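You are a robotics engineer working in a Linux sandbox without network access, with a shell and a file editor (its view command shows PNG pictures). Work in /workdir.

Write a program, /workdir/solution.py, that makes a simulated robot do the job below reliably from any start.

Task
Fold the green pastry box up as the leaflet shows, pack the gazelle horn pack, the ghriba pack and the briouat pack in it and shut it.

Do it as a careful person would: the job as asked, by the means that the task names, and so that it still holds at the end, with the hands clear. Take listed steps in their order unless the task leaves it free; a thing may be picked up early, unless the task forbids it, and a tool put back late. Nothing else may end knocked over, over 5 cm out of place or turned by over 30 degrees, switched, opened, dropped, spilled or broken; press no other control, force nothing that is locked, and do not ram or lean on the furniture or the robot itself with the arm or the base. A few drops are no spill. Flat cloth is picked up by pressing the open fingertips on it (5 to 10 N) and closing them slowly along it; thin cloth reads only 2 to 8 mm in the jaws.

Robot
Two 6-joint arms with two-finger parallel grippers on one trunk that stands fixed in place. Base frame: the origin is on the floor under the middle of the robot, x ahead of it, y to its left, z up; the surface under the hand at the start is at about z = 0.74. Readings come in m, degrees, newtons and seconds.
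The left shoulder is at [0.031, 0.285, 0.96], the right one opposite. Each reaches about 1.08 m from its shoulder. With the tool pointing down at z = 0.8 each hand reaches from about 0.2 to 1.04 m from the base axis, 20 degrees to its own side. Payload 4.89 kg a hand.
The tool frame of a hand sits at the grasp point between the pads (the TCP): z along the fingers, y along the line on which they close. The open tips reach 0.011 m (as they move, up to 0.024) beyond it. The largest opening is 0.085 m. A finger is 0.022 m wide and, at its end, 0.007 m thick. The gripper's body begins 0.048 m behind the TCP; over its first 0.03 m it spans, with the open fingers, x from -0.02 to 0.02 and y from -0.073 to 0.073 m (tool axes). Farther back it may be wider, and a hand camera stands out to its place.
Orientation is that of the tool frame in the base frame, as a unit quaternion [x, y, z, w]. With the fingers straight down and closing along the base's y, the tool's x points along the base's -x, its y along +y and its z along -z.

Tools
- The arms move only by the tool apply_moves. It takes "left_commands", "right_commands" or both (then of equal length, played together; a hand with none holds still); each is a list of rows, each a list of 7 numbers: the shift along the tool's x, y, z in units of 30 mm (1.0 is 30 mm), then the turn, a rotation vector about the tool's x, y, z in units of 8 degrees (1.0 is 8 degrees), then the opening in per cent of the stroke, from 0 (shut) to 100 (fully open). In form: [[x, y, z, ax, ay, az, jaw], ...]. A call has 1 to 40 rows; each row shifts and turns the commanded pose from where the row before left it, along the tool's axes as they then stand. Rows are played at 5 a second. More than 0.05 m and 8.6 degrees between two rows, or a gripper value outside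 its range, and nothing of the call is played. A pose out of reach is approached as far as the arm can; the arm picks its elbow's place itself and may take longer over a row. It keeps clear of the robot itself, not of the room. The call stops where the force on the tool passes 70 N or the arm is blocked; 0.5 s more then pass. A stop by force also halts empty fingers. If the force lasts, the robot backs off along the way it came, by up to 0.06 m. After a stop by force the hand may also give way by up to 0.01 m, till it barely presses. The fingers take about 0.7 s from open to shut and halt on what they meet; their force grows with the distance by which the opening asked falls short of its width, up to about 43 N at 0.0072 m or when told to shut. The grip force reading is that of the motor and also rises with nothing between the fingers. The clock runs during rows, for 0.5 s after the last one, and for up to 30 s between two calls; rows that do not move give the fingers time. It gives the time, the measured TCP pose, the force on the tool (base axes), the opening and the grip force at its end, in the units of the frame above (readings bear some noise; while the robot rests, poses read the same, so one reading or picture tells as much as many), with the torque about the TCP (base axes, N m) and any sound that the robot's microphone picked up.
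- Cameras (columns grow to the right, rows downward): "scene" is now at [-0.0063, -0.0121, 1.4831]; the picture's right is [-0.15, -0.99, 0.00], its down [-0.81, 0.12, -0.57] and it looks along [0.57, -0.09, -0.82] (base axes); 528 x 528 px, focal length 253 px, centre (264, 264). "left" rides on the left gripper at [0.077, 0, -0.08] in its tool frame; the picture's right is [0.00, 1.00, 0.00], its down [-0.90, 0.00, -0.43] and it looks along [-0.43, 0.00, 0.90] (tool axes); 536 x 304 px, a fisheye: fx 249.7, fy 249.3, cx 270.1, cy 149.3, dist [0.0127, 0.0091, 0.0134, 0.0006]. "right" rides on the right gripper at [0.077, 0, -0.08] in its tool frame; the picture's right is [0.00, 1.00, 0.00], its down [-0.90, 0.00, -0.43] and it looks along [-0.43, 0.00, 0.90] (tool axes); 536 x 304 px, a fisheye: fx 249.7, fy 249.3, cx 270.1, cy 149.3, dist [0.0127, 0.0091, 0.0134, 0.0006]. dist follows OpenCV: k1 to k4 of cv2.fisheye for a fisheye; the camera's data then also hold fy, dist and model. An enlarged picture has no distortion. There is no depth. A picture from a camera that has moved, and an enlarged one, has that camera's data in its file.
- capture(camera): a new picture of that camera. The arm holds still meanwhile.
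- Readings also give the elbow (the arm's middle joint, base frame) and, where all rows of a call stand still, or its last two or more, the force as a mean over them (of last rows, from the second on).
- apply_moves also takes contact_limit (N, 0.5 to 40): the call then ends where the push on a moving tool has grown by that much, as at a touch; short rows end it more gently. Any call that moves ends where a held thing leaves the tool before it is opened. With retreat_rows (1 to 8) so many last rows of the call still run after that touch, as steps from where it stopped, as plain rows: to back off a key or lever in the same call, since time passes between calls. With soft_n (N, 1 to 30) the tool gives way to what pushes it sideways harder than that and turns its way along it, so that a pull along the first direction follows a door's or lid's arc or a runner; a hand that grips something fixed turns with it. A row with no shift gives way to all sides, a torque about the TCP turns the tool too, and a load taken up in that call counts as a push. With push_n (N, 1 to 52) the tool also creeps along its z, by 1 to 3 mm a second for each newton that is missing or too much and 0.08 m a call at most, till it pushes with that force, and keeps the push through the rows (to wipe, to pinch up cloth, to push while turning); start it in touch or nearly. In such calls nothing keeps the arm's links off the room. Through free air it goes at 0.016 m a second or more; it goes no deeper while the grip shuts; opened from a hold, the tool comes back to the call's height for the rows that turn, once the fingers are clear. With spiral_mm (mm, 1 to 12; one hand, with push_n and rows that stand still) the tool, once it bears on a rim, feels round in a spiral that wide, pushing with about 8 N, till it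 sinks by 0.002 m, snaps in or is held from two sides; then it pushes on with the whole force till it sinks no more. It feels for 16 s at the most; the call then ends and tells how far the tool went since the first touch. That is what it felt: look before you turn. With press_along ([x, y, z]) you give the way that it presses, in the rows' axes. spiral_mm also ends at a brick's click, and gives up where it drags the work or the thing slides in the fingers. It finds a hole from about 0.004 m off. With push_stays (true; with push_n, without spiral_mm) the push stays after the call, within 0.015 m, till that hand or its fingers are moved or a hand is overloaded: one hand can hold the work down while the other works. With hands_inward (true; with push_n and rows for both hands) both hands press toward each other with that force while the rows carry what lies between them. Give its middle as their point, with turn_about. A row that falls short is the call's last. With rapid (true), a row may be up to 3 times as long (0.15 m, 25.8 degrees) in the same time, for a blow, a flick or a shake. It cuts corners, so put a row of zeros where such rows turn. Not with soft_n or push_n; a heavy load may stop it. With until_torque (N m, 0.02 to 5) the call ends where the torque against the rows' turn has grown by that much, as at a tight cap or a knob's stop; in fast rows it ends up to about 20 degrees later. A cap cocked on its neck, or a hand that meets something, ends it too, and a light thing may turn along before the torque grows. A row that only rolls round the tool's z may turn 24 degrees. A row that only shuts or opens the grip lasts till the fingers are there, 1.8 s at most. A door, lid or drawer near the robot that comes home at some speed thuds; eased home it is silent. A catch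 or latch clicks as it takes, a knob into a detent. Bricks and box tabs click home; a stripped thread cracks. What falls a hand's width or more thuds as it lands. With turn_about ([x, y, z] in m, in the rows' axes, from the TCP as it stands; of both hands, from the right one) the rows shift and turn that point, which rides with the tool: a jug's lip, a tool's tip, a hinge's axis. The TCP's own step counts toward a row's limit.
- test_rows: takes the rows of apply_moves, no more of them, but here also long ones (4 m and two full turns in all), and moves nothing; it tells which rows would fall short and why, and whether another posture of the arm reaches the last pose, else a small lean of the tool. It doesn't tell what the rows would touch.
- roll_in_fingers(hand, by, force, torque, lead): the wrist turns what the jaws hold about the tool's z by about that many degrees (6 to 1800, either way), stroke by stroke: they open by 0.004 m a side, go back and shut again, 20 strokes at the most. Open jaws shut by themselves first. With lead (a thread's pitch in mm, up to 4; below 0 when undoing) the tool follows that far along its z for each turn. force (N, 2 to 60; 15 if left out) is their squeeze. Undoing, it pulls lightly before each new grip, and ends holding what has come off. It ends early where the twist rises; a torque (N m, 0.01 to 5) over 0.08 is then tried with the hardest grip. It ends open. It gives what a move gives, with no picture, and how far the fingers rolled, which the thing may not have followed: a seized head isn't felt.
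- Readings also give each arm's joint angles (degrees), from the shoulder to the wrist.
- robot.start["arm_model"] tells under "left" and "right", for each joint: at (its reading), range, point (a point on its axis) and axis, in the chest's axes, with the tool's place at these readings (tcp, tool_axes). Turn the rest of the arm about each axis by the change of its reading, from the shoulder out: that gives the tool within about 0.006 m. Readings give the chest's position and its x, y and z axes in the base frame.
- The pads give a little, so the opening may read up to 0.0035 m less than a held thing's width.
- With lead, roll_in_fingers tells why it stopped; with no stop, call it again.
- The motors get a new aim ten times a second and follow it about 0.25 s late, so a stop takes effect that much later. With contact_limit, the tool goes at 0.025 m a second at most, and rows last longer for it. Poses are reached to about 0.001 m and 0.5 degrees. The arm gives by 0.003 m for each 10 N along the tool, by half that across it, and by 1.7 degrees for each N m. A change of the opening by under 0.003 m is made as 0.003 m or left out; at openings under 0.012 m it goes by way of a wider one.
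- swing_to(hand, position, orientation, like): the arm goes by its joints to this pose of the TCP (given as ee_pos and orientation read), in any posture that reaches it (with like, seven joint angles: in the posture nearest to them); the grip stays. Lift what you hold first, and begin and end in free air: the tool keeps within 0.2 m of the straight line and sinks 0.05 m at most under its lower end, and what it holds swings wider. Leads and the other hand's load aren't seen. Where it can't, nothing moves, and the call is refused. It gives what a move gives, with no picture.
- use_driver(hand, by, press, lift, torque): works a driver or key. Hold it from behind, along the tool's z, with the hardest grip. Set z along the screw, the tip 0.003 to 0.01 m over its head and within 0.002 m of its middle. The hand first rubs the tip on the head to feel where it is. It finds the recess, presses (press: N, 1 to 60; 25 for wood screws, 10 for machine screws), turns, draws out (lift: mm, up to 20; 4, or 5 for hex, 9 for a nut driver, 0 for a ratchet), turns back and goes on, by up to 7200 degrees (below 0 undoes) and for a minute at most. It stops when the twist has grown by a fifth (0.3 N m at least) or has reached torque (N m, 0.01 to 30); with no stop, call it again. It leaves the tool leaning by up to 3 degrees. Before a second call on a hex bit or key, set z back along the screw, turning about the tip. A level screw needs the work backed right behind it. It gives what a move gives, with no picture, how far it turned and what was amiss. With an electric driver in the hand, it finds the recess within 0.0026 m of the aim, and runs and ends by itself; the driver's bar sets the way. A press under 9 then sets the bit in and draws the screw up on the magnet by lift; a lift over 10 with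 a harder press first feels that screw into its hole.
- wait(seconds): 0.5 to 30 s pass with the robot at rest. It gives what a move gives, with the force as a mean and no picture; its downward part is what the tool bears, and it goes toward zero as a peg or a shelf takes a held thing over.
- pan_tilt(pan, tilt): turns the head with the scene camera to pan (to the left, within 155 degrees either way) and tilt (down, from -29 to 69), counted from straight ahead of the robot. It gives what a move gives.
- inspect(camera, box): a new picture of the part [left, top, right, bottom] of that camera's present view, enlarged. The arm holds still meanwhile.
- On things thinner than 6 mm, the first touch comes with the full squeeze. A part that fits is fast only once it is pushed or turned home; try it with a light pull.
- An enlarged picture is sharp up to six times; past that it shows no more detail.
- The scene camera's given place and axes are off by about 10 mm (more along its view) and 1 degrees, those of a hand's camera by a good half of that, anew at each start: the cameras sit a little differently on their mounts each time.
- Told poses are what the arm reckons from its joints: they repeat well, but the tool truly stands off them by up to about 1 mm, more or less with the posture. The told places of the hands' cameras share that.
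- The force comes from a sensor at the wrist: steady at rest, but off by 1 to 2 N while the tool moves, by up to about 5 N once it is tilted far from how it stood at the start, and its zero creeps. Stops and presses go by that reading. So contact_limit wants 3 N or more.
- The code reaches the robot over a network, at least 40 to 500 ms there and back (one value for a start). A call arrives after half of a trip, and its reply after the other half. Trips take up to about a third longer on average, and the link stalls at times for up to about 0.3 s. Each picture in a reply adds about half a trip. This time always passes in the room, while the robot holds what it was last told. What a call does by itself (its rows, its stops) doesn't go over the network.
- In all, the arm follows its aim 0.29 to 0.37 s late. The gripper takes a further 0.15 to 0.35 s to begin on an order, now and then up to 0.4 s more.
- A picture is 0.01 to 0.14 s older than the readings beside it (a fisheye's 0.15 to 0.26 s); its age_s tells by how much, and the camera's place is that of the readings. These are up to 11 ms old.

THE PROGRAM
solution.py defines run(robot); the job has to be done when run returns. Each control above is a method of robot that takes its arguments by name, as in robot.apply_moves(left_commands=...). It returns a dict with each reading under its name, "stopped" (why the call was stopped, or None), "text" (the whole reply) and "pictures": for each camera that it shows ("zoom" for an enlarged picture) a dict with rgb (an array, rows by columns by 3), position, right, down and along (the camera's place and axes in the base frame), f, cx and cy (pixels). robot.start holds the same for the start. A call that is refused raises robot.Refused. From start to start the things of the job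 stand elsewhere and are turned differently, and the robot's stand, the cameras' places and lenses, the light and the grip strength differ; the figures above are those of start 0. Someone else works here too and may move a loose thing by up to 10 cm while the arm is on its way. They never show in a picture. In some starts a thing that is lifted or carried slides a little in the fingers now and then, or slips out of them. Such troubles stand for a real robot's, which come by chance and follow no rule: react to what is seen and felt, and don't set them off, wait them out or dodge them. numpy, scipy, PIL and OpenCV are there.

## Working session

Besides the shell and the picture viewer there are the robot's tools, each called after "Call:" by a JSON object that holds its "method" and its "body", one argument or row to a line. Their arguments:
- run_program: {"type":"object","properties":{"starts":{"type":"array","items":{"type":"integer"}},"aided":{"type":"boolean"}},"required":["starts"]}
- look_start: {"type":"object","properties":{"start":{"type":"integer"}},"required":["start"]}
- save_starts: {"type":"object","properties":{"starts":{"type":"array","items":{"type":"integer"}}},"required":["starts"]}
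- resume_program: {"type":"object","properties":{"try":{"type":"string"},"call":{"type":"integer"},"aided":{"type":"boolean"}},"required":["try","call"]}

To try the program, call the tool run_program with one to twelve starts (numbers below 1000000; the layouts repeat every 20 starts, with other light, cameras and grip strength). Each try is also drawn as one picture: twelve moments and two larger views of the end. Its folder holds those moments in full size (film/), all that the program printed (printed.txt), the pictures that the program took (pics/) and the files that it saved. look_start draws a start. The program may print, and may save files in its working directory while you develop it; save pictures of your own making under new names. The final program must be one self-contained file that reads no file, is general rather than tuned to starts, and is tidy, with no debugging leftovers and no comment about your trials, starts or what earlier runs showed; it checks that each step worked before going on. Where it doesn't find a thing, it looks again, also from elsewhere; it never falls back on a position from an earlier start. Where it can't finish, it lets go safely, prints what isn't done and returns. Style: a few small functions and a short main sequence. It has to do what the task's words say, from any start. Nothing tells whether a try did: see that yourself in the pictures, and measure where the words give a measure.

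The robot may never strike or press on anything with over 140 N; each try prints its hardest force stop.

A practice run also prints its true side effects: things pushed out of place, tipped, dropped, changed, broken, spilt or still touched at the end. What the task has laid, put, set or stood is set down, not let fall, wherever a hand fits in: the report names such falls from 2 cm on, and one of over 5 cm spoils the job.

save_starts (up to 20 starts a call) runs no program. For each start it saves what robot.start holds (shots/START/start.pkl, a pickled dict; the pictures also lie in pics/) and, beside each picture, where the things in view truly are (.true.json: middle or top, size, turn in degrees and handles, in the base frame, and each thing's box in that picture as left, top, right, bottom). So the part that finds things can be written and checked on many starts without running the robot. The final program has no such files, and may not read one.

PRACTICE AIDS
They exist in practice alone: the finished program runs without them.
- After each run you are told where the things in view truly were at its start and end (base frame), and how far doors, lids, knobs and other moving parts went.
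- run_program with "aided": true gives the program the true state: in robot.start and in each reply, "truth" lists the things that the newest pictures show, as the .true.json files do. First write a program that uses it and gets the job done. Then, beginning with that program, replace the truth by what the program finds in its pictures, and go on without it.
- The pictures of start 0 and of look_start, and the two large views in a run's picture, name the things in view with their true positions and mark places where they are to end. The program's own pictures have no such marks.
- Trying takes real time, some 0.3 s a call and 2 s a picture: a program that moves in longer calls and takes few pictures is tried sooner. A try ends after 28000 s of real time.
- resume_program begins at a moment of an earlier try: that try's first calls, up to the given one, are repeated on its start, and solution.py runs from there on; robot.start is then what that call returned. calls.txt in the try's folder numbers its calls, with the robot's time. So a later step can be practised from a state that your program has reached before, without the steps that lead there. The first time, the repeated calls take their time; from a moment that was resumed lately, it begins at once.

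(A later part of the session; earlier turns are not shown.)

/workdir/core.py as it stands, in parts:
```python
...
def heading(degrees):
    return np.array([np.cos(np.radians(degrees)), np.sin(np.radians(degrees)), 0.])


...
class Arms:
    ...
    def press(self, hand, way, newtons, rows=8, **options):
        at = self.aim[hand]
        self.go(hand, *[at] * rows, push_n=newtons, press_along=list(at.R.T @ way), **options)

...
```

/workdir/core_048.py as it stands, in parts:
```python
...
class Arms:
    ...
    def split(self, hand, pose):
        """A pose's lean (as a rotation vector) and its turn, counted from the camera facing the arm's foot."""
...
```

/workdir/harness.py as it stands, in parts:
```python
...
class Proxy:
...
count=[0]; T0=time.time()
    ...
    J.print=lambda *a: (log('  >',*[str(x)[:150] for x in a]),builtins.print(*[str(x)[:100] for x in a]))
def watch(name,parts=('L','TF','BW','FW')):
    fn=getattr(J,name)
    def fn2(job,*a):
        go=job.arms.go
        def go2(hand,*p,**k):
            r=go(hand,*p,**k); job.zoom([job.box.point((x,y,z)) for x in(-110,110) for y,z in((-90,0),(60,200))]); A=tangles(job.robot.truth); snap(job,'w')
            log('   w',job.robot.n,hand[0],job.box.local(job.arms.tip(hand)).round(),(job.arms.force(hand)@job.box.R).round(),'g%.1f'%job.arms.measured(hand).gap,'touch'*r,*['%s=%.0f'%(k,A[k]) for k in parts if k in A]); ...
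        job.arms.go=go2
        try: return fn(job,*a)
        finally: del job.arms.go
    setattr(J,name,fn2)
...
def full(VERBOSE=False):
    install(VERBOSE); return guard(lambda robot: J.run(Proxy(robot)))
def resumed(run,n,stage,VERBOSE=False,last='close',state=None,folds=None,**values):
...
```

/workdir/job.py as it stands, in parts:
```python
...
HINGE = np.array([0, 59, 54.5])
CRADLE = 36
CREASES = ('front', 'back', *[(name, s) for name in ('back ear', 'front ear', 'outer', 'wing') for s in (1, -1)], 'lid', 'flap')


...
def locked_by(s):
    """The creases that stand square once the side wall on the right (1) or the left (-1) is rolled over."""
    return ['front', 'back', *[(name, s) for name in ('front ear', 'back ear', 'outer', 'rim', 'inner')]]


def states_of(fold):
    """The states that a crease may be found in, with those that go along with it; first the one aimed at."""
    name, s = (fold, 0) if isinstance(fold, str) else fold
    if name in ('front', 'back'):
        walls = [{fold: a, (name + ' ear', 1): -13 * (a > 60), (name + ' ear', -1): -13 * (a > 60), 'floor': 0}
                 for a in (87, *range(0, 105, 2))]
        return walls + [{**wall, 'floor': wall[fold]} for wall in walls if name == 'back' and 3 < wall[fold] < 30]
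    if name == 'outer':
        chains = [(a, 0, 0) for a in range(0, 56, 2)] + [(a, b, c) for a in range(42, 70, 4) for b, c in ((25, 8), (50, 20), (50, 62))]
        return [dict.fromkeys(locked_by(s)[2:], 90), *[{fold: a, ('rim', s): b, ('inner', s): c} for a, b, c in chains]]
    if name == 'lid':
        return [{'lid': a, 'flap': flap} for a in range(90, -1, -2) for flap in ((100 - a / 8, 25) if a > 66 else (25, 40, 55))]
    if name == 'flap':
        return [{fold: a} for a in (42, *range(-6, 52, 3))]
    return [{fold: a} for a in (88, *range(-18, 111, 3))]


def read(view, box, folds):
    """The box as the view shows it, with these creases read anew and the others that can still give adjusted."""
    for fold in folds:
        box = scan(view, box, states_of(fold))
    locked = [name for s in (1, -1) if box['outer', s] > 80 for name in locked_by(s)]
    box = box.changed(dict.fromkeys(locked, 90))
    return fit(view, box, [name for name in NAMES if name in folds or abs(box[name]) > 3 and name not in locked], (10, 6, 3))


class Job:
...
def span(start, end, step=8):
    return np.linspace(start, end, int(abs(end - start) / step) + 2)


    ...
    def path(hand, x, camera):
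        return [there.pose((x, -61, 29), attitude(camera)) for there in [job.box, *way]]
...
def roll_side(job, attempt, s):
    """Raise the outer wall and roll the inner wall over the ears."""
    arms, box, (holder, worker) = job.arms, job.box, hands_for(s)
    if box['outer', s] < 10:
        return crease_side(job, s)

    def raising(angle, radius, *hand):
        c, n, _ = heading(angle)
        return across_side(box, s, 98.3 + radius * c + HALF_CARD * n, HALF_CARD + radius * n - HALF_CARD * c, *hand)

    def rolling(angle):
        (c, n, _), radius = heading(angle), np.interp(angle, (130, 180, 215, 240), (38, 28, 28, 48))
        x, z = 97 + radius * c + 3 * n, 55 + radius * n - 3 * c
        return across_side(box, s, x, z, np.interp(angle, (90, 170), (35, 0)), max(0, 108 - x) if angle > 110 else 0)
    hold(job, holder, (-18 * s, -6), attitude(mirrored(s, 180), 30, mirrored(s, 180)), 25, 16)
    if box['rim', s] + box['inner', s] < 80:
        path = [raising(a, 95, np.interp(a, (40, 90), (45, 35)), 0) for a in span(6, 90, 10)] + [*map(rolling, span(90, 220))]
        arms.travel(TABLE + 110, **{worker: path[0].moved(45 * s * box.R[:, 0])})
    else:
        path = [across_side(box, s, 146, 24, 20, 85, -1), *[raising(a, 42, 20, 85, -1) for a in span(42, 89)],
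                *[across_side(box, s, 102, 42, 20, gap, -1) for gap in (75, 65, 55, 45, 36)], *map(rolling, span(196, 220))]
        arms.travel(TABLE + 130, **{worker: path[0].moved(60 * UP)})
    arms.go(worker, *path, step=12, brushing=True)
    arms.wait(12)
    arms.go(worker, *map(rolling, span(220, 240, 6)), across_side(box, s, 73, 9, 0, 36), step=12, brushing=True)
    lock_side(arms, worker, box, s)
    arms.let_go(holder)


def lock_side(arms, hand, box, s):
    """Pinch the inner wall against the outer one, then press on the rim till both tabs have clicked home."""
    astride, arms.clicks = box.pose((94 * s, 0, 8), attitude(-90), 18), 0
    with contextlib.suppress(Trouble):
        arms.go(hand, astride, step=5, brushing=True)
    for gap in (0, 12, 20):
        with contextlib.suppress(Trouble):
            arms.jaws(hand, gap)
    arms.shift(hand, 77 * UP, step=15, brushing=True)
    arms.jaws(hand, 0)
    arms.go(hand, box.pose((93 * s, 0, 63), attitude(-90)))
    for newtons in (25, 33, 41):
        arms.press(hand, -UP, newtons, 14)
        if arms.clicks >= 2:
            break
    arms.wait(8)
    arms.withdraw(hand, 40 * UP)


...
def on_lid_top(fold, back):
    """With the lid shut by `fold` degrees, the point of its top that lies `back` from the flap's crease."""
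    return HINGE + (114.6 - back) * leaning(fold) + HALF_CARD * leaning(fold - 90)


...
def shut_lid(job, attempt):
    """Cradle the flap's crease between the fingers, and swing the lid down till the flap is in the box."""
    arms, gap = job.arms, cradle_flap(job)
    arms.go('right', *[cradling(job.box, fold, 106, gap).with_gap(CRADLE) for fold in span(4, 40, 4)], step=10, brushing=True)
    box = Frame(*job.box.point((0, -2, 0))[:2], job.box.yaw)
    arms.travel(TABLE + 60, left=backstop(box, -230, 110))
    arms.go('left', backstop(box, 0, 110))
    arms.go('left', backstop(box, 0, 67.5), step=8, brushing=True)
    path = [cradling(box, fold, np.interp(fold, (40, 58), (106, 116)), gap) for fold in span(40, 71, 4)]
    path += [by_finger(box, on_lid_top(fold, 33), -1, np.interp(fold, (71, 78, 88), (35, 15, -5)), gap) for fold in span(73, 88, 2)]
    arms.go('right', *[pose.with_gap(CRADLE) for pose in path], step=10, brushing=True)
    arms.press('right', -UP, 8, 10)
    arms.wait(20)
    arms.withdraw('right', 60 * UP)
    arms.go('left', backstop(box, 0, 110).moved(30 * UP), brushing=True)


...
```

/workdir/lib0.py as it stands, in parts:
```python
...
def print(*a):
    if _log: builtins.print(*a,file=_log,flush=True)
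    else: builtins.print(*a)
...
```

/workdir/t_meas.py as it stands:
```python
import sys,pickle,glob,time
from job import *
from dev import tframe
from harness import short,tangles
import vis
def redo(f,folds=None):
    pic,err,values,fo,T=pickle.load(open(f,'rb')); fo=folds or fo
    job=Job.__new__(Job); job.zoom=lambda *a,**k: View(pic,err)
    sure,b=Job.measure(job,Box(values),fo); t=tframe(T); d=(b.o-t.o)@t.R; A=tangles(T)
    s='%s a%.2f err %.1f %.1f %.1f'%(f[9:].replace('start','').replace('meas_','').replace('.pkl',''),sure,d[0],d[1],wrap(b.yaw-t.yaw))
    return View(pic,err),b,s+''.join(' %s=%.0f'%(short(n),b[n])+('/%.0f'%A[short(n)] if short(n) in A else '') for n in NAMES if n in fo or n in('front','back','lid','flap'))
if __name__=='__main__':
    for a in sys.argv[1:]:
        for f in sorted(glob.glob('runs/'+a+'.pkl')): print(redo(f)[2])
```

Call:
{"method": "resume_program", "body": {
  "try": "054_start13",
  "call": 413,
  "aided": true
}}

```text
start 13: the program ran to its end; ended at 979 s after 26 calls; force stops 0; side effects: none; picture: runs/056_start13/film.png
truly, at the start (base frame, m): green pastry box middle [0.507, -0.073, 0.741], turned -70.0 degrees; gazelle horn pack middle [0.467, -0.406, 0.749], turned 89.0 degrees; green pastry box inside top [0.511, -0.072, 0.743], turned -70.0 degrees; ghriba pack middle [0.648, 0.233, 0.749], turned -16.0 degrees; briouat pack middle [0.699, -0.434, 0.749], turned -89.0 degrees; green pastry box left lid wing middle [0.631, 0.086, 0.741], turned to 0.0 degrees (shut 90.0, open 0.0); green pastry box lid middle [0.666, -0.015, 0.741], turned to -0.0 degrees (shut 90.0, open 0.0); green pastry box left back ear middle [0.545, 0.069, 0.741], turned to 0.0 degrees (shut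 90.0, open 0.0); green pastry box tuck flap middle [0.742, 0.013, 0.741], turned to -0.0 degrees (shut 90.0, open 0.0); green pastry box back wall middle [0.587, -0.044, 0.741], turned to -0.0 degrees (shut 90.0, open 0.0); green pastry box left outer wall middle [0.464, 0.044, 0.741], turned to -0.0 degrees (shut 90.0, open 0.0); green pastry box left wall top middle [0.454, 0.073, 0.741], turned to 0.0 degrees (shut 90.0, open 0.0); green pastry box left inner wall middle [0.444, 0.1, 0.741], turned to 0.0 degrees (shut 90.0, open 0.0); green pastry box right lid wing middle [0.704, -0.114, 0.741], turned to 0.0 degrees (shut 90.0, open 0.0); green pastry box right front ear middle [0.469, -0.215, 0.741], turned to -0.0 degrees (shut 90.0, open 0.0); green pastry box right inner wall middle [0.57, -0.246, 0.741], turned to 0.0 degrees (shut 90.0, open 0.0)
truly, at the end (base frame, m): green pastry box middle [0.58, 0.002, 0.741], turned -91.0 degrees; gazelle horn pack middle [0.581, -0.055, 0.752], turned 89.0 degrees; green pastry box inside top [0.584, 0.002, 0.743], turned -91.0 degrees; ghriba pack middle [0.579, 0.056, 0.752], turned 90.0 degrees; briouat pack middle [0.584, 0.001, 0.752], turned -91.0 degrees
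truly, parts that move: green pastry box left lid wing turns from 90 (shut) to 0 (open) degrees: 0 at the start, 0 to 150.5 on the way, 89.9 at the end; green pastry box lid turns from 90 (shut) to 0 (open) degrees: -0 at the start, -0.3 to 91.3 on the way, 91.2 at the end; green pastry box left back ear turns from 90 (shut) to 0 (open) degrees: 0 at the start, -26 to 148.1 on the way, 89.5 at the end; green pastry box tuck flap turns from 90 (shut) to 0 (open) degrees: -0 at the start, -0 to 105.8 on the way, 88.2 at the end; green pastry box back wall turns from 90 (shut) to 0 (open) degrees: -0 at the start, -0 to 146.8 on the way, 91.1 at the end; green pastry box left outer wall turns from 90 (shut) to 0 (open) degrees: -0 at the start, -0.1 to 90.4 on the way, 89.5 at the end; green pastry box left wall top turns from 90 (shut) to 0 (open) degrees: 0 at the start, -1.2 to 99 on the way, 92.9 at the end; green pastry box left inner wall turns from 90 (shut) to 0 (open) degrees: 0 at the start, 0 to 109.1 on the way, 86.3 at the end
```

```bash
cd /workdir; ls runs | tail -3; for d in $(ls -d runs/* | tail -2); do echo $d; grep -v "^   packs\|^   count" $d/log.txt | cut -c1-130 | head -70; done
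```

```text
054_start9
055_start9
056_start13
runs/055_start9
 254 t0 r678 a1.00 (540,-1,-90.1) err 0.4 1.5 0.1 ROW=51/50
in right ears @ 254
in left ears @ 254
right wall over @ 254
   w 259 l [-18.  -6.  17.] [-1. -1.  0.] g15.8  RIW=62 LOW=0 LWT=-1
   w 261 l [-18.  -5.   8.] [-2. -6. 25.] g17.2  RIW=62 LOW=0 LWT=-1
   w 265 r [89.  1. 37.] [ 0. -0.  2.] g37.0  ROW=83 RWT=48 RIW=87 LOW=0
   w 268 r [90.  0.  9.] [-1.  0.  0.] g36.0  ROW=88 RWT=65 RIW=93 LOW=0
   w 270 r [94.  1.  7.] [-1. -0.  0.] g18.5  ROW=89 RWT=68 RIW=105 LOW=0
   w 272 r [95.  0.  8.] [ 2. -1. -0.] g9.2  ROW=90 RWT=70 RIW=111 LOW=0
   w 274 r [94.  1.  8.] [ 0. -1. -1.] g11.9  ROW=90 RWT=69 RIW=109 LOW=0
   w 276 r [93.  1.  9.] [-1. -0. -0.] g20.8  ROW=89 RWT=69 RIW=102 LOW=0
   w 278 r [94.  1. 85.] [ 0. -1. -1.] g20.5  ROW=51 RWT=46 RIW=64 LOW=0
   w 280 r [94.  1. 85.] [ 0. -1. -1.] g0.0  ROW=51 RWT=46 RIW=64 LOW=0
   w 282 r [93.  0. 63.] [ 0. -1. -0.] g0.0  ROW=51 RWT=47 RIW=66 LOW=0
   w 284 r [92.  1. 56.] [ 1. -8. 24.] g0.0  ROW=51 RWT=46 RIW=75 LOW=0
   w 286 r [91.  1. 56.] [ 1. -7. 33.] g0.0  ROW=52 RWT=45 RIW=77 LOW=0
   w 288 r [91.  1. 55.] [  1. -10.  43.] g0.0  ROW=53 RWT=43 RIW=79 LOW=0
   w 291 r [93.  1. 77.] [ 0. -0. -1.] g0.0  ROW=51 RWT=44 RIW=64 LOW=0
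   w 294 l [-33.  -5.  64.] [-1. -1. -1.] g15.8  ROW=51 RWT=44 RIW=64
 297 t628 r799 a1.00 (542,-2,-89.9) err 0.7 1.2 0.1 ROW=52/51
   w 302 l [-19.  -5.  17.] [-1. -1. -0.] g15.8  RIW=64 LOW=0 LWT=-1
   w 304 l [-18.  -4.   7.] [-2. -5. 26.] g16.8  RIW=64 LOW=0 LWT=-1
   w 308 r [90.  0. 38.] [-1. -0.  3.] g37.0  ROW=83 RWT=45 RIW=90 LOW=0
   w 311 r [92.  0.  9.] [-1. -0. -0.] g36.0  ROW=88 RWT=65 RIW=95 LOW=0
   w 313 r [95.  0.  8.] [-1. -1. -1.] g18.5  ROW=90 RWT=67 RIW=106 LOW=0
   w 315 r [95.  1.  8.] [ 2. -2. -0.] g9.2  ROW=90 RWT=70 RIW=111 LOW=0
   w 317 r [95.  0.  7.] [-0. -1. -0.] g11.9  ROW=90 RWT=69 RIW=109 LOW=0
   w 319 r [94. -0.  8.] [-1. -0.  0.] g20.8  ROW=89 RWT=69 RIW=103 LOW=0
   w 321 r [95.  0. 85.] [-0. -1. -1.] g20.5  ROW=52 RWT=46 RIW=65 LOW=0
   w 323 r [94.  0. 84.] [-0. -1. -1.] g0.0  ROW=52 RWT=46 RIW=65 LOW=0
   w 325 r [93.  1. 62.] [-0. -1. -0.] g0.0  ROW=51 RWT=47 RIW=68 LOW=0
   w 327 r [93. -0. 56.] [ 1. -8. 24.] g0.0  ROW=51 RWT=48 RIW=74 LOW=0
   w 329 r [92.  0. 55.] [  1. -10.  34.] g0.0  ROW=52 RWT=46 RIW=76 LOW=0
   w 331 r [92.  0. 55.] [ 0. -9. 40.] g0.0  ROW=52 RWT=45 RIW=77 LOW=0
   w 334 r [94.  0. 78.] [ 0. -1. -1.] g0.0  ROW=51 RWT=45 RIW=65 LOW=0
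   w 336 l [-33.  -5.  53.] [-2. -1. -1.] g15.8  ROW=51 RWT=45 RIW=65
 339 t703 r926 a1.00 (543,-2,-89.6) err 0.8 1.3 0.1 ROW=52/51 RIW=69/65
   w 344 l [-19.  -6.  17.] [-1. -2. -1.] g15.8  RIW=65 LOW=0 LWT=-1
   w 346 l [-19.  -6.   8.] [-2. -7. 24.] g17.2  RIW=64 LOW=0 LWT=-1
   w 350 r [88.  0. 38.] [-0.  0.  2.] g37.6  ROW=83 RWT=46 RIW=88 LOW=0
   w 353 r [91.  0.  9.] [-1. -1.  0.] g37.6  ROW=88 RWT=64 RIW=94 LOW=0
   w 355 r [93. -0.  7.] [-2. -0. -1.] g18.8  ROW=89 RWT=66 RIW=106 LOW=0
   w 357 r [95.  1.  8.] [ 4. -1.  1.] g9.2  ROW=90 RWT=70 RIW=110 LOW=0
   w 359 r [95.  0.  8.] [-0. -1. -0.] g11.9  ROW=90 RWT=70 RIW=109 LOW=0
   w 361 r [95.  1.  8.] [-0. -0. -1.] g20.1  ROW=90 RWT=70 RIW=109 LOW=0
   w 363 r [94. -0. 84.] [ 1. -1. -1.] g20.1  ROW=90 RWT=70 RIW=109 LOW=0
   w 365 r [94.  0. 85.] [ 0. -0. -1.] g0.0  ROW=90 RWT=70 RIW=109 LOW=0
   w 367 r [93.  0. 63.] [-0. -1. -0.] g0.0  ROW=90 RWT=70 RIW=109 LOW=0
   w 369 r [91.  1. 55.] [-1. -5. 25.] g0.0  ROW=90 RWT=94 RIW=87 LOW=0
   w 372 r [93.  0. 85.] [ 0. -0. -1.] g0.0  ROW=90 RWT=92 RIW=87 LOW=0
   w 375 l [-34.  -6.  63.] [-1. -1. -1.] g15.8  ROW=90 RWT=92 RIW=87
   measure 0.78 378 !box(543,-2,741,-90,t0) RWT=92
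   measure 0.78 382 !box(543,-2,741,-90,t0) RWT=92
 386 t780 r1049 a0.93 (544,-2,-89.6) err 0.2 1.3 0.3 ROW=89
left wall over @ 386
   w 391 l [-71. -60.  16.] [ 1. -1.  0.] g39.9  RIW=87 LOW=0 LWT=-1 LIW=1
   w 393 l [-71. -60.  15.] [ 1. -1.  1.] g2.6  RIW=87 LOW=0 LWT=-1 LIW=1
   w 395 l [-71. -60.  15.] [-1. -1.  0.] g2.6  RIW=87 LOW=22 LWT=1 LIW=1
   w 397 l [-70. -60.  16.] [-1. -1.  0.] g39.9  RIW=87 LOW=22 LWT=1 LIW=1
   w 399 l [-50. -60.  72.] [ 0. -1. -0.] g39.9  RWT=92 LOW=22 LWT=1 LIW=1
 402 t809 r1108 a0.83 (545,-3,-89.4) err 0.6 1.8 0.3 LOW=22/22
   w 407 r [18. -5. 17.] [-0. -1. -0.] g15.8  ROW=90 RWT=92 RIW=87
   w 409 r [18. -5.  8.] [ 0. -4. 24.] g16.8  ROW=90 RWT=92 RIW=87
   w 413 l [-89.   1.  38.] [-0. -1.  4.] g36.3  ROW=90 RWT=92 RIW=87 LOW=88 LWT=99 LIW=26
   w 416 l [-91.   0.   9.] [ 1. -1.  1.] g36.0  ROW=90 RWT=92 RIW=87 LOW=89 LWT=98 LIW=58
   w 418 l [-92.   0.  10.] [ 5. -0.  4.] g22.4  ROW=90 RWT=92 RIW=87 LOW=89 LWT=88 LIW=75
   w 420 l [-98.   0.  10.] [-12.  -2.   8.] g9.2  ROW=90 RWT=92 RIW=87 LOW=90 LWT=70 LIW=110
   w 422 l [-98.  -0.  11.] [-0. -1.  0.] g12.5  ROW=90 RWT=92 RIW=87 LOW=90 LWT=79 LIW=100
   w 424 l [-98.  -0.  10.] [ 0. -1. -0.] g20.5  ROW=90 RWT=92 RIW=87 LOW=90 LWT=80 LIW=99
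runs/056_start13
lid @ 414
   w 419 r [  0.  37. 153.] [-0.  1.  0.] g37.3  L=4 TF=100 BW=90
   w 421 r [  0. -16. 121.] [ 1. -1.  4.] g36.3  L=37 TF=106 BW=91 FW=90
   w 425 l [ -1. 109.  30.] [ 0. -0.  1.] g0.0  L=37 TF=105 BW=91 FW=90
   w 427 l [-1. 66. 31.] [-0. -1.  0.] g0.0  L=37 TF=105 BW=91
   w 429 r [ -0. -45.  61.] [-0. -1.  2.] g36.0  L=86 TF=93 BW=91 FW=89
   w 431 r [ -0. -43.  53.] [3. 1. 8.] g37.0  L=91 TF=88 BW=91 FW=89
   w 434 r [  0. -44. 109.] [ 1.  0. -2.] g36.0  L=91 TF=88 BW=91 FW=89
   w 436 l [ -1. 108.  60.] [ 0. -1.  0.] g0.0  L=91 TF=88 BW=91 FW=89
 439 t979 r1218 a0.98 (580,2,-90.8) err 0.5 0.1 0.2 L=91
END 439 !box(580,2,741,-91,t0)
```

```bash
cd /workdir
python3 - <<'E'
s=open('job.py').read()
def rep(a,b):
    global s
    assert s.count(a)==1,(a,s.count(a)); s=s.replace(a,b)
rep("np.interp(angle, (130, 180, 215, 240), (38, 28, 28, 48))","np.interp(angle, (150, 190, 215, 240), (17, 28, 28, 48))")
rep("        path = [raising(a, 95, np.interp(a, (40, 90), (45, 35)), 0) for a in span(6, 90, 10)] + [*map(rolling, span(90, 220))]\n",
"""        path = [raising(a, np.interp(a, (35, 80), (95, 70)), np.interp(a, (40, 90), (45, 35)), 0) for a in span(6, 90, 10)]
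        path += map(rolling, span(90, 220))
""")
rep("max(0, 108 - x) if angle > 110 else 0)","max(0, 108 - x) if angle > 150 else 0)")
rep("(25, 33, 41)","(25, 35)")
rep("(106, 116)), gap) for fold in span(40, 71, 4)]","(106, TUCK)), gap) for fold in span(40, 71, 3)]")
rep("on_lid_top(fold, 33), -1, np.interp(fold, (71, 78, 88), (35, 15, -5)), gap)","on_lid_top(fold, 33 + .75 * (TUCK - 116)), -1, np.interp(fold, (71, 78, 88), (35 - .67 * (TUCK - 116), 15, -5)), gap)")
rep("for pose in path], step=10, brushing=True)\n    arms.press('right'","for pose in path], step=4, brushing=True)\n    arms.press('right'")
rep("CRADLE = 36\n","CRADLE = 36\nTUCK = 116\n")
open('job.py','w').write(s)
E
python3 - <<'E'
from job import *
np.set_printoptions(suppress=True,precision=1)
for a in (90,110,130,150,158,166,174,190):
    (c, n, _), radius = heading(a), np.interp(a, (150, 190, 215, 240), (17, 28, 28, 48))
    x, z = 97 + radius * c + 3 * n, 55 + radius * n - 3 * c; lean=np.interp(a, (90, 170), (35, 0)); g=max(0,108-x)
    print(a,round(x,1),round(z,1),lean,'outer tip if open',round(x+g*np.cos(np.radians(lean)),1),round(z-g*np.sin(np.radians(lean)),1))
E
```

```text
90 100.0 72.0 35.0 outer tip if open 106.6 67.4
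110 94.0 72.0 26.25 outer tip if open 106.6 65.8
130 88.4 70.0 17.5 outer tip if open 107.1 64.0
150 83.8 66.1 8.75 outer tip if open 107.7 62.4
158 80.3 65.0 5.25 outer tip if open 107.9 62.4
166 77.0 63.1 1.75 outer tip if open 108.0 62.1
174 73.8 60.5 0.0 outer tip if open 108.0 60.5
190 68.9 53.1 0.0 outer tip if open 108.0 53.1
```

```bash
cd /workdir && sed -i 's/max(0, 108 - x) if angle > 150 else 0/max(0, 108 - x) if angle > 110 else 0/' job.py && cat > solution.py <<'E'
import sys; sys.path.insert(0,'/workdir')
import harness, job, os
def run(robot):
    t=robot.start['t']
    if t<600:
        harness.watch('roll_side',('ROW','RWT','RIW','LOW','LWT','LIW')); harness.resumed('054_start9',227,'fold_sides',last='fold_sides',state=216,folds=[('outer',1)])(robot)
    else:
        n=int(os.getcwd().split('runs/')[1][:3]); job.TUCK={57:116,58:122,59:130}[n]
        harness.watch('shut_lid'); harness.resumed('054_start13',413,'close')(robot)
E
```

```text
(no output)
```

Call:
{"method": "resume_program", "body": {
  "try": "054_start13",
  "call": 413,
  "aided": true
}}

```text
start 13: the program ran to its end; ended at 980 s after 26 calls; force stops 0; side effects: none; picture: runs/057_start13/film.png
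truly, at the start (base frame, m): green pastry box middle [0.507, -0.073, 0.741], turned -70.0 degrees; gazelle horn pack middle [0.467, -0.406, 0.749], turned 89.0 degrees; green pastry box inside top [0.511, -0.072, 0.743], turned -70.0 degrees; ghriba pack middle [0.648, 0.233, 0.749], turned -16.0 degrees; briouat pack middle [0.699, -0.434, 0.749], turned -89.0 degrees; green pastry box left lid wing middle [0.631, 0.086, 0.741], turned to 0.0 degrees (shut 90.0, open 0.0); green pastry box lid middle [0.666, -0.015, 0.741], turned to -0.0 degrees (shut 90.0, open 0.0); green pastry box left back ear middle [0.545, 0.069, 0.741], turned to 0.0 degrees (shut 90.0, open 0.0); green pastry box tuck flap middle [0.742, 0.013, 0.741], turned to -0.0 degrees (shut 90.0, open 0.0); green pastry box back wall middle [0.587, -0.044, 0.741], turned to -0.0 degrees (shut 90.0, open 0.0); green pastry box left outer wall middle [0.464, 0.044, 0.741], turned to -0.0 degrees (shut 90.0, open 0.0); green pastry box left wall top middle [0.454, 0.073, 0.741], turned to 0.0 degrees (shut 90.0, open 0.0); green pastry box left inner wall middle [0.444, 0.1, 0.741], turned to 0.0 degrees (shut 90.0, open 0.0); green pastry box right lid wing middle [0.704, -0.114, 0.741], turned to 0.0 degrees (shut 90.0, open 0.0); green pastry box right front ear middle [0.469, -0.215, 0.741], turned to -0.0 degrees (shut 90.0, open 0.0); green pastry box right inner wall middle [0.57, -0.246, 0.741], turned to 0.0 degrees (shut 90.0, open 0.0)
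truly, at the end (base frame, m): green pastry box middle [0.582, 0.002, 0.741], turned -90.0 degrees; gazelle horn pack middle [0.582, -0.055, 0.752], turned 89.0 degrees; green pastry box inside top [0.586, 0.002, 0.743], turned -90.0 degrees; ghriba pack middle [0.58, 0.056, 0.752], turned 90.0 degrees; briouat pack middle [0.585, 0.0, 0.752], turned -91.0 degrees
truly, parts that move: green pastry box left lid wing turns from 90 (shut) to 0 (open) degrees: 0 at the start, 0 to 89.9 on the way, 89.9 at the end; green pastry box lid turns from 90 (shut) to 0 (open) degrees: -0 at the start, -0 to 91.2 on the way, 91.2 at the end; green pastry box left back ear turns from 90 (shut) to 0 (open) degrees: 0 at the start, 0 to 0 on the way, 0 at the end; green pastry box tuck flap turns from 90 (shut) to 0 (open) degrees: -0 at the start, -0 to 103.2 on the way, 88.3 at the end; green pastry box back wall turns from 90 (shut) to 0 (open) degrees: -0 at the start, -0 to 91.4 on the way, 91.1 at the end; green pastry box left outer wall turns from 90 (shut) to 0 (open) degrees: -0 at the start, -0 to 89.5 on the way, 89.5 at the end; green pastry box left wall top turns from 90 (shut) to 0 (open) degrees: 0 at the start, 0 to 93 on the way, 92.9 at the end; green pastry box left inner wall turns from 90 (shut) to 0 (open) degrees: 0 at the start, 0 to 86.3 on the way, 86.3 at the end
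```

```bash
cd /workdir; for d in $(ls -d runs/* | tail -1); do echo $d; grep -v "^   packs\|^   count" $d/log.txt | cut -c1-130 | head -70; done
```

```text
runs/057_start13
lid @ 414
   w 419 r [  0.  38. 154.] [-0.  0.  0.] g37.0  L=4 TF=98 BW=90 FW=90
   w 421 r [  0. -15. 123.] [ 2. -1.  4.] g37.0  L=36 TF=103 BW=91 FW=90
   w 425 l [ -2. 109.  30.] [-0. -1.  1.] g0.0  L=37 TF=102 BW=91 FW=90
   w 427 l [-1. 67. 30.] [0. 2. 0.] g0.0  L=37 TF=102 BW=91 FW=90
   w 429 r [  0. -43.  62.] [ 1. -0.  1.] g36.3  L=85 TF=94 BW=91 FW=89
   w 431 r [  0. -42.  53.] [2. 1. 7.] g37.0  L=91 TF=88 BW=91 FW=89
   w 434 r [  0. -42. 110.] [ 1.  1. -2.] g36.0  L=91 TF=88 BW=91 FW=89
   w 436 l [ -1. 109.  60.] [ 0. -1.  1.] g0.0  L=91 TF=88 BW=91 FW=89
 439 t980 r143 a0.98 (581,1,-90.5) err 0.5 -0.8 -0.5 L=91
END 439 !box(582,2,741,-90,t0)
```

```bash
cd /workdir && python3 - <<'E'
s=open('harness.py').read()
s=s.replace("def watch(name,parts=('L','TF','BW','FW')):","def watch(name,parts=('L','TF','BW','FW'),cut=None):")
s=s.replace("        def go2(hand,*p,**k):\n","        def go2(hand,*p,**k):\n            if cut and len(p)==cut[0]:\n                for a,b in zip((0,)+cut[1:],cut[1:]+(99,)): go2(hand,*p[a:b],**k)\n                return\n")
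open('harness.py','w').write(s)
E
python3 -c "
from job import *
print(span(40,71,3).round(),span(73,88,2).round())"; sed -i "s/harness.watch('shut_lid')/harness.watch('shut_lid',cut=(21,10,12,15))/" solution.py
```

```text
[40. 43. 46. 48. 51. 54. 57. 60. 63. 65. 68. 71.] [73. 75. 77. 79. 80. 82. 84. 86. 88.]
```

Call:
{"method": "resume_program", "body": {
  "try": "054_start13",
  "call": 413,
  "aided": true
}}

```text
start 13: the program ran to its end; ended at 984 s after 33 calls; force stops 0; side effects: none; picture: runs/058_start13/film.png
truly, at the start (base frame, m): green pastry box middle [0.507, -0.073, 0.741], turned -70.0 degrees; gazelle horn pack middle [0.467, -0.406, 0.749], turned 89.0 degrees; green pastry box inside top [0.511, -0.072, 0.743], turned -70.0 degrees; ghriba pack middle [0.648, 0.233, 0.749], turned -16.0 degrees; briouat pack middle [0.699, -0.434, 0.749], turned -89.0 degrees; green pastry box left lid wing middle [0.631, 0.086, 0.741], turned to 0.0 degrees (shut 90.0, open 0.0); green pastry box lid middle [0.666, -0.015, 0.741], turned to -0.0 degrees (shut 90.0, open 0.0); green pastry box left back ear middle [0.545, 0.069, 0.741], turned to 0.0 degrees (shut 90.0, open 0.0); green pastry box tuck flap middle [0.742, 0.013, 0.741], turned to -0.0 degrees (shut 90.0, open 0.0); green pastry box back wall middle [0.587, -0.044, 0.741], turned to -0.0 degrees (shut 90.0, open 0.0); green pastry box left outer wall middle [0.464, 0.044, 0.741], turned to -0.0 degrees (shut 90.0, open 0.0); green pastry box left wall top middle [0.454, 0.073, 0.741], turned to 0.0 degrees (shut 90.0, open 0.0); green pastry box left inner wall middle [0.444, 0.1, 0.741], turned to 0.0 degrees (shut 90.0, open 0.0); green pastry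 box right lid wing middle [0.704, -0.114, 0.741], turned to 0.0 degrees (shut 90.0, open 0.0); green pastry box right front ear middle [0.469, -0.215, 0.741], turned to -0.0 degrees (shut 90.0, open 0.0); green pastry box right inner wall middle [0.57, -0.246, 0.741], turned to 0.0 degrees (shut 90.0, open 0.0)
truly, at the end (base frame, m): green pastry box middle [0.58, 0.002, 0.741], turned -90.0 degrees; gazelle horn pack middle [0.581, -0.055, 0.752], turned 89.0 degrees; green pastry box inside top [0.584, 0.002, 0.743], turned -90.0 degrees; ghriba pack middle [0.579, 0.056, 0.752], turned 90.0 degrees; briouat pack middle [0.584, 0.0, 0.752], turned -91.0 degrees
truly, parts that move: green pastry box left lid wing turns from 90 (shut) to 0 (open) degrees: 0 at the start, 0 to 89.9 on the way, 89.9 at the end; green pastry box lid turns from 90 (shut) to 0 (open) degrees: -0 at the start, -0 to 91.1 on the way, 91.1 at the end; green pastry box left back ear turns from 90 (shut) to 0 (open) degrees: 0 at the start, 0 to 0 on the way, 0 at the end; green pastry box tuck flap turns from 90 (shut) to 0 (open) degrees: -0 at the start, -0 to 120.2 on the way, 88.4 at the end; green pastry box back wall turns from 90 (shut) to 0 (open) degrees: -0 at the start, -0 to 91.5 on the way, 91.2 at the end; green pastry box left outer wall turns from 90 (shut) to 0 (open) degrees: -0 at the start, -0 to 89.5 on the way, 89.5 at the end; green pastry box left wall top turns from 90 (shut) to 0 (open) degrees: 0 at the start, 0 to 93 on the way, 92.7 at the end; green pastry box left inner wall turns from 90 (shut) to 0 (open) degrees: 0 at the start, 0 to 86.5 on the way, 86.5 at the end
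```

Call:
{"method": "resume_program", "body": {
  "try": "054_start13",
  "call": 413,
  "aided": true
}}

```text
start 13: the program ran to its end; ended at 986 s after 33 calls; force stops 0; side effects: none; picture: runs/059_start13/film.png
truly, at the start (base frame, m): green pastry box middle [0.507, -0.073, 0.741], turned -70.0 degrees; gazelle horn pack middle [0.467, -0.406, 0.749], turned 89.0 degrees; green pastry box inside top [0.511, -0.072, 0.743], turned -70.0 degrees; ghriba pack middle [0.648, 0.233, 0.749], turned -16.0 degrees; briouat pack middle [0.699, -0.434, 0.749], turned -89.0 degrees; green pastry box left lid wing middle [0.631, 0.086, 0.741], turned to 0.0 degrees (shut 90.0, open 0.0); green pastry box lid middle [0.666, -0.015, 0.741], turned to -0.0 degrees (shut 90.0, open 0.0); green pastry box left back ear middle [0.545, 0.069, 0.741], turned to 0.0 degrees (shut 90.0, open 0.0); green pastry box tuck flap middle [0.742, 0.013, 0.741], turned to -0.0 degrees (shut 90.0, open 0.0); green pastry box back wall middle [0.587, -0.044, 0.741], turned to -0.0 degrees (shut 90.0, open 0.0); green pastry box left outer wall middle [0.464, 0.044, 0.741], turned to -0.0 degrees (shut 90.0, open 0.0); green pastry box left wall top middle [0.454, 0.073, 0.741], turned to 0.0 degrees (shut 90.0, open 0.0); green pastry box left inner wall middle [0.444, 0.1, 0.741], turned to 0.0 degrees (shut 90.0, open 0.0); green pastry box right lid wing middle [0.704, -0.114, 0.741], turned to 0.0 degrees (shut 90.0, open 0.0); green pastry box right front ear middle [0.469, -0.215, 0.741], turned to -0.0 degrees (shut 90.0, open 0.0); green pastry box right inner wall middle [0.57, -0.246, 0.741], turned to 0.0 degrees (shut 90.0, open 0.0)
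truly, at the end (base frame, m): green pastry box middle [0.581, 0.001, 0.741], turned -91.0 degrees; gazelle horn pack middle [0.582, -0.055, 0.752], turned 89.0 degrees; green pastry box inside top [0.585, 0.001, 0.743], turned -91.0 degrees; ghriba pack middle [0.58, 0.056, 0.752], turned 90.0 degrees; briouat pack middle [0.585, 0.0, 0.752], turned -91.0 degrees
truly, parts that move: green pastry box left lid wing turns from 90 (shut) to 0 (open) degrees: 0 at the start, 0 to 89.9 on the way, 89.9 at the end; green pastry box lid turns from 90 (shut) to 0 (open) degrees: -0 at the start, -0 to 91.5 on the way, 91.4 at the end; green pastry box left back ear turns from 90 (shut) to 0 (open) degrees: 0 at the start, 0 to 0 on the way, 0 at the end; green pastry box tuck flap turns from 90 (shut) to 0 (open) degrees: -0 at the start, -0 to 122.7 on the way, 88 at the end; green pastry box back wall turns from 90 (shut) to 0 (open) degrees: -0 at the start, -0 to 91.4 on the way, 90.9 at the end; green pastry box left outer wall turns from 90 (shut) to 0 (open) degrees: -0 at the start, -0 to 89.5 on the way, 89.5 at the end; green pastry box left wall top turns from 90 (shut) to 0 (open) degrees: 0 at the start, 0 to 93 on the way, 92.8 at the end; green pastry box left inner wall turns from 90 (shut) to 0 (open) degrees: 0 at the start, 0 to 86.4 on the way, 86.4 at the end
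```

```bash
cd /workdir; for d in $(ls -d runs/* | tail -2); do echo $d; grep -v "^   packs\|^   count" $d/log.txt | cut -c1-130 | head -16; done
```

```text
runs/058_start13
lid @ 414
   w 419 r [ -0.  39. 153.] [0. 0. 0.] g37.3  L=4 TF=100 BW=90 FW=90
   w 421 r [ -1. -13. 121.] [ 2. -1.  4.] g38.3  L=35 TF=107 BW=91 FW=90
   w 425 l [ -1. 107.  30.] [-0. -0.  1.] g0.0  L=36 TF=107 BW=91 FW=90
   w 427 l [-1. 66. 29.] [1. 1. 1.] g0.0  L=36 TF=107 BW=91 FW=90
   w 429 r [ -1. -28.  81.] [ 2. -3.  6.] g37.6  L=62 TF=120 BW=91 FW=90
   w 431 r [ -1. -30.  72.] [ 3. -5.  6.] g37.6  L=68 TF=120 BW=91 FW=90
   w 433 r [ -0. -35.  69.] [ 2. -3.  5.] g38.0  L=73 TF=112 BW=91 FW=90
   w 436 r [  0. -38.  60.] [ 0. -0. -0.] g36.3  L=87 TF=93 BW=91 FW=89
   w 438 r [  0. -37.  53.] [2. 1. 8.] g37.3  L=91 TF=88 BW=91 FW=89
   w 441 r [  0. -38. 109.] [ 1.  0. -2.] g36.3  L=91 TF=88 BW=91 FW=89
   w 443 l [ -1. 107.  60.] [ 0. -0.  0.] g0.0  L=91 TF=88 BW=91 FW=89
 446 t984 r113 a0.98 (580,2,-90.7) err 0.4 -0.3 -0.7 L=91
END 446 !box(580,2,741,-90,t0)
runs/059_start13
lid @ 414
   w 419 r [ -0.  37. 153.] [-0.  1.  0.] g37.0  L=4 TF=100 BW=90 FW=90
   w 421 r [ -0. -16. 121.] [ 2. -2.  4.] g36.0  L=37 TF=106 BW=91 FW=90
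   w 425 l [ -1. 109.  31.] [ 0. -0.  1.] g0.0  L=37 TF=104 BW=91 FW=90
   w 427 l [-1. 67. 31.] [-0.  0.  0.] g0.0  L=37 TF=104 BW=91 FW=90
   w 429 r [ -0. -25.  81.] [ 2. -4.  6.] g37.6  L=62 TF=122 BW=91 FW=90
   w 431 r [ -0. -27.  73.] [ 1. -4.  5.] g37.6  L=68 TF=123 BW=91 FW=90
   w 433 r [ -0. -30.  69.] [ 3. -1.  5.] g38.0  L=73 TF=119 BW=91 FW=90
   w 436 r [  1. -32.  60.] [ 1. -0. -1.] g37.3  L=87 TF=92 BW=91 FW=90
   w 438 r [  0. -31.  54.] [2. 1. 7.] g35.6  L=92 TF=88 BW=91 FW=90
   w 441 r [  1. -32. 109.] [ 1.  0. -2.] g34.7  L=91 TF=88 BW=91 FW=90
   w 443 l [ -2. 109.  61.] [ 0. -1.  1.] g0.0  L=91 TF=88 BW=91 FW=90
 446 t986 r150 a0.98 (581,1,-90.7) err -0.2 0.3 0.3 L=92
END 446 !box(581,1,741,-91,t0)
```

```bash
cd /workdir && python3 - <<'E'
s=open('job.py').read()
def rep(a,b):
    global s
    assert s.count(a)==1,(a,s.count(a)); s=s.replace(a,b)
rep("(106, TUCK)","(106, 120)"); rep("33 + .75 * (TUCK - 116)","36"); rep("35 - .67 * (TUCK - 116)","32"); rep("TUCK = 116\n","")
open('job.py','w').write(s)
E
for s in 18 8 13; do grep -v "^   w" runs/054_start$s/log.txt | sed '/^lid @/,$d' | cut -c1-120 | sed 's/ r[0-9]* / /; s/  */ /g' | tr '\n' '|'; echo; echo; done
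```

```text
 packs ghr(610,232) gaz(672,-338) bri(824,-278)| > moving a pack aside: the pack has moved| packs ghr(529,208) gaz(673,-339) bri(824,-278)| > moving a pack aside: stopped in row 7 (left hand): the held thing left the tool; the commanded pose is now the measu| packs ghr(626,305) gaz(673,-339) bri(824,-278)| packs ghr(672,358) gaz(672,-338) bri(824,-278)|front wall @ 90| 113 t206 a1.00 (596,-72,-86.9) err -0.9 0.3 0.2 FW=87|back wall @ 113| packs ghr(672,358) gaz(673,-339) bri(824,-278)| 152 t276 a0.99 (602,-81,-0.0) err 1.1 1.1 0.0 BW=12| 170 t348 a0.97 (602,-81,-0.0) err 1.1 1.5 -0.0 BW=88|in right ears @ 170| packs ghr(672,358) gaz(673,-339) bri(824,-278)| 208 t451 a0.99 (559,3,-90.1) err -1.0 1.3 -0.1 RFE=89 RBE=90|in left ears @ 208| 228 t531 a0.99 (559,3,-90.1) err -0.9 0.5 0.0 LFE=89 LBE=89|right wall over @ 228| 239 t555 a0.99 (560,2,-90.1) err -0.8 0.6 -0.1 ROW=24| measure 0.78 262 !box(560,1,741,-90,t0)| measure 0.79 266 !box(560,1,741,-90,t0)| 270 t637 a0.94 (561,2,-89.9) err -0.5 0.9 0.1 ROW=89|left wall over @ 270| 281 t669 a0.87 (562,7,-89.6) err -0.5 2.0 0.4 LOW=9/8| 292 t692 a0.88 (562,7,-89.6) err -0.3 2.0 0.0 LOW=22/22| 316 t765 a0.83 (564,9,-89.4) err -0.4 1.5 0.0 LOW=88|right wing @ 316| 330 t811 a0.98 (565,11,-89.6) err -1.0 1.8 -0.2 RLW=92|left wing @ 330| 345 t857 a0.98 (567,10,-89.5) err -1.4 1.6 -0.0 LLW=91/90|flap @ 345| 365 t909 a0.97 (567,11,-89.3) err -0.9 1.1 -0.4 TF=40|gazelle horn pack @ 365| count 0.00| packs ghr(672,358) gaz(673,-339) bri(824,-278)| count 1.00 gaz[44. 1. 12.] y0 t0|ghriba pack @ 392| count 1.00 gaz[44. 1. 12.] y0 t0| packs ghr(672,358) bri(824,-278)| count 1.97 gaz[44. 1. 12.] y0 t0 ghr[-42. 1. 12.] y0 t0|briouat pack @ 418| count 1.97 gaz[44. 1. 12.] y0 t0 ghr[-42. 1. 12.] y0 t0| packs bri(824,-278)| count 2.95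 gaz[57. 1. 12.] y-1 t0 ghr[-57. -0. 12.] y0 t0 bri[ 1. 2. 12.] y0 t0|

 packs ghr(466,312) gaz(582,-269) bri(773,-255)| packs ghr(464,409) gaz(582,-269) bri(773,-255)| > moving a pack aside: the fingers missed the pack| packs gaz(503,-225) ghr(464,409) bri(773,-255)| packs gaz(502,-350) ghr(464,409) bri(773,-255)| packs gaz(502,-350) ghr(464,409) bri(792,-266)|front wall @ 114| 137 t233 a1.00 (634,-68,2.9) err 0.2 -1.0 -1.1 FW=88|back wall @ 137| packs gaz(502,-350) ghr(464,409) bri(792,-266)| 176 t294 a0.99 (601,-85,-0.7) err 0.9 -0.2 -0.7 BW=13| 193 t363 a0.97 (601,-86,-0.9) err 1.0 -0.7 -0.9 BW=88|in right ears @ 193| packs gaz(502,-350) ghr(464,409) bri(792,-266)| 232 t464 a0.99 (579,-3,-90.7) err 0.5 1.3 -0.9 RFE=87 RBE=88|in left ears @ 232| 252 t540 a0.98 (579,-4,-90.7) err 0.7 1.2 -0.7 LFE=87 LBE=91|right wall over @ 252| 263 t563 a0.98 (579,-4,-90.9) err -0.1 1.1 -0.7 ROW=23| measure 0.80 287 !box(579,-5,741,-90,t0)| measure 0.78 291 !box(579,-5,741,-90,t0)| 295 t642 a0.95 (580,-6,-91.0) err 0.5 1.3 -1.0 ROW=89|left wall over @ 295| 306 t671 a0.83 (581,-7,-91.8) err 1.3 1.9 -0.7 LOW=22| 331 t740 a0.93 (582,-6,-91.8) err 1.3 2.3 -0.8 LOW=88|right wing @ 331| 346 t784 a0.97 (585,-4,-92.6) err 0.3 2.7 -0.6 RLW=89|left wing @ 346| 360 t828 a0.96 (587,-4,-93.5) err -0.5 2.6 -0.5 LLW=94|flap @ 360| 380 t876 a0.92 (588,-4,-93.3) err -0.4 1.7 -1.3 TF=40|gazelle horn pack @ 380| count 0.00| packs gaz(502,-350) ghr(464,409) bri(792,-266)| count 0.97 gaz[42. -0. 12.] y0 t0|ghriba pack @ 408| count 0.97 gaz[42. -0. 12.] y0 t0| packs ghr(464,409) bri(792,-266)| count 1.93 gaz[42. -0. 12.] y0 t0 ghr[-42. 1. 12.] y-1 t0|briouat pack @ 434| count 1.93 gaz[42. -0. 12.] y0 t0 ghr[-42. 1. 12.] y-1 t0| packs bri(792,-266)| count 2.90 gaz[55. -1. 12.] y-1 t0 ghr[-55. 0. 12.] y0 t0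 bri[-0. 0. 12.] y-1 t0|

 packs gaz(467,-405) ghr(649,232) bri(698,-435)| packs ghr(672,356) gaz(467,-405) bri(698,-435)|front wall @ 57| 80 t154 a1.00 (507,-73,-70.2) err -0.5 0.5 -0.3 FW=87|back wall @ 80| packs ghr(672,356) gaz(467,-405) bri(698,-435)| 118 t215 a1.00 (601,-85,-0.0) err 0.2 -0.3 -0.0 BW=12| 136 t286 a0.91 (601,-84,-0.0) err 0.4 1.7 -0.0 BW=88|in right ears @ 136| packs ghr(672,356) gaz(467,-405) bri(698,-435)| 175 t386 a1.00 (579,1,-89.7) err 0.5 1.0 -0.1 RFE=87 RBE=88|in left ears @ 175| 194 t458 a1.00 (579,0,-89.8) err 0.6 1.0 -0.3 LFE=90 LBE=89|right wall over @ 194| 205 t480 a1.00 (578,-0,-89.8) err 0.3 0.2 -0.2 ROW=23| measure 0.79 230 !box(579,-1,741,-90,t0)| measure 0.80 234 !box(579,-1,741,-90,t0)| 238 t558 a0.96 (580,-2,-90.0) err 1.1 1.2 -0.0 ROW=89|left wall over @ 238| 249 t587 a0.84 (579,-2,-90.4) err 1.3 1.4 -0.0 LOW=22| 273 t656 a0.94 (581,-1,-90.2) err 0.8 1.7 -0.2 LOW=88|right wing @ 273| 288 t700 a0.97 (581,0,-90.4) err -0.5 1.2 -0.4 RLW=91|left wing @ 288| 303 t745 a0.98 (582,1,-90.9) err 0.0 0.3 0.1 LLW=92|flap @ 303| 323 t795 a0.98 (582,1,-90.4) err 0.1 1.2 -0.4 TF=40|gazelle horn pack @ 323| count 0.00| packs ghr(672,356) gaz(467,-405) bri(698,-435)| count 0.98 gaz[43. 1. 12.] y0 t0|ghriba pack @ 350| count 0.98 gaz[43. 1. 12.] y0 t0| packs ghr(672,356) bri(698,-435)| count 1.95 gaz[42. 1. 12.] y0 t0 ghr[-43. -3. 12.] y0 t0|briouat pack @ 376| count 1.95 gaz[42. 1. 12.] y0 t0 ghr[-43. -3. 12.] y0 t0| packs bri(698,-435)| count 2.91 gaz[56. 0. 12.] y-1 t0 ghr[-54. -3. 12.] y0 t0 bri[ 1. 3. 12.] y0 t0|
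```

```bash
cd /workdir && python3 - <<'E'
s=open('job.py').read()
def rep(a,b):
    global s
    assert s.count(a)==1,(a,s.count(a)); s=s.replace(a,b)
rep("return ['front', 'back', *[(name, s)","return ['front', *[(name, s)")
rep("locked_by(s)[2:]","locked_by(s)[1:]")
rep("for name in locked_by(s)]\n","for name in locked_by(s)] + ['back'] * (box['flap'] > 15)\n")
open('job.py','w').write(s)
E
sed -i "s/\['back'\] \* (box\['flap'\] > 15)/['back'] * int(box['flap'] > 15)/" job.py
python3 t_meas.py 054_start13/meas_2[3479]* 054_start8/meas_2[89]* 054_start8/meas_3[03468]* 054_start18/meas_316 054_start18/meas_484
cat > solution.py <<'E'
import sys; sys.path.insert(0,'/workdir')
import harness
run=harness.full()
E
```

```text
13/230 a0.97 err 0.8 -0.3 -0.5 FW=90 BW=88 L=0 TF=0 ROW=89
13/234 a0.97 err 0.9 -0.1 -0.4 FW=90 BW=88 L=0 TF=0 ROW=89
13/238 a0.96 err 1.1 1.2 -0.0 FW=88 BW=88 L=0 TF=0 RFE=98 RBE=81 ROW=89 LFE=-1 LBE=89
13/249 a0.98 err 1.1 1.2 0.0 FW=90 BW=88 L=0 TF=0 LOW=23
13/273 a0.96 err 0.7 1.4 -0.2 FW=90 BW=89 L=0 TF=0 LOW=88
8/287 a0.98 err 0.2 0.3 -1.2 FW=90 BW=87 L=0 TF=0 ROW=88
8/291 a0.98 err 0.1 0.3 -1.2 FW=90 BW=87 L=0 TF=0 ROW=88
8/295 a0.95 err 0.5 1.3 -1.0 FW=88 BW=88 L=0 TF=0 RFE=97 RBE=100 ROW=89 LFE=-2 LBE=91
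8/306 a0.98 err 0.9 1.8 -0.7 FW=90 BW=88 L=0 TF=0 LOW=22
8/331 a0.97 err 1.0 2.0 -0.8 FW=90 BW=89 L=0 TF=0 LOW=88
8/346 a0.98 err 0.3 2.5 -0.6 FW=90 BW=90 L=0 TF=0 RLW=89
8/360 a0.96 err -0.5 2.4 -0.5 FW=90 BW=90 L=0 TF=0 LLW=94
8/380 a0.92 err -0.4 1.7 -1.3 FW=90 BW=90 L=0 TF=40
18/316 a0.94 err -0.7 1.2 0.1 FW=90 BW=89 L=0 TF=0 LOW=88
18/484 a0.99 err -1.7 0.6 -0.0 FW=90 BW=90 L=91 TF=89
```

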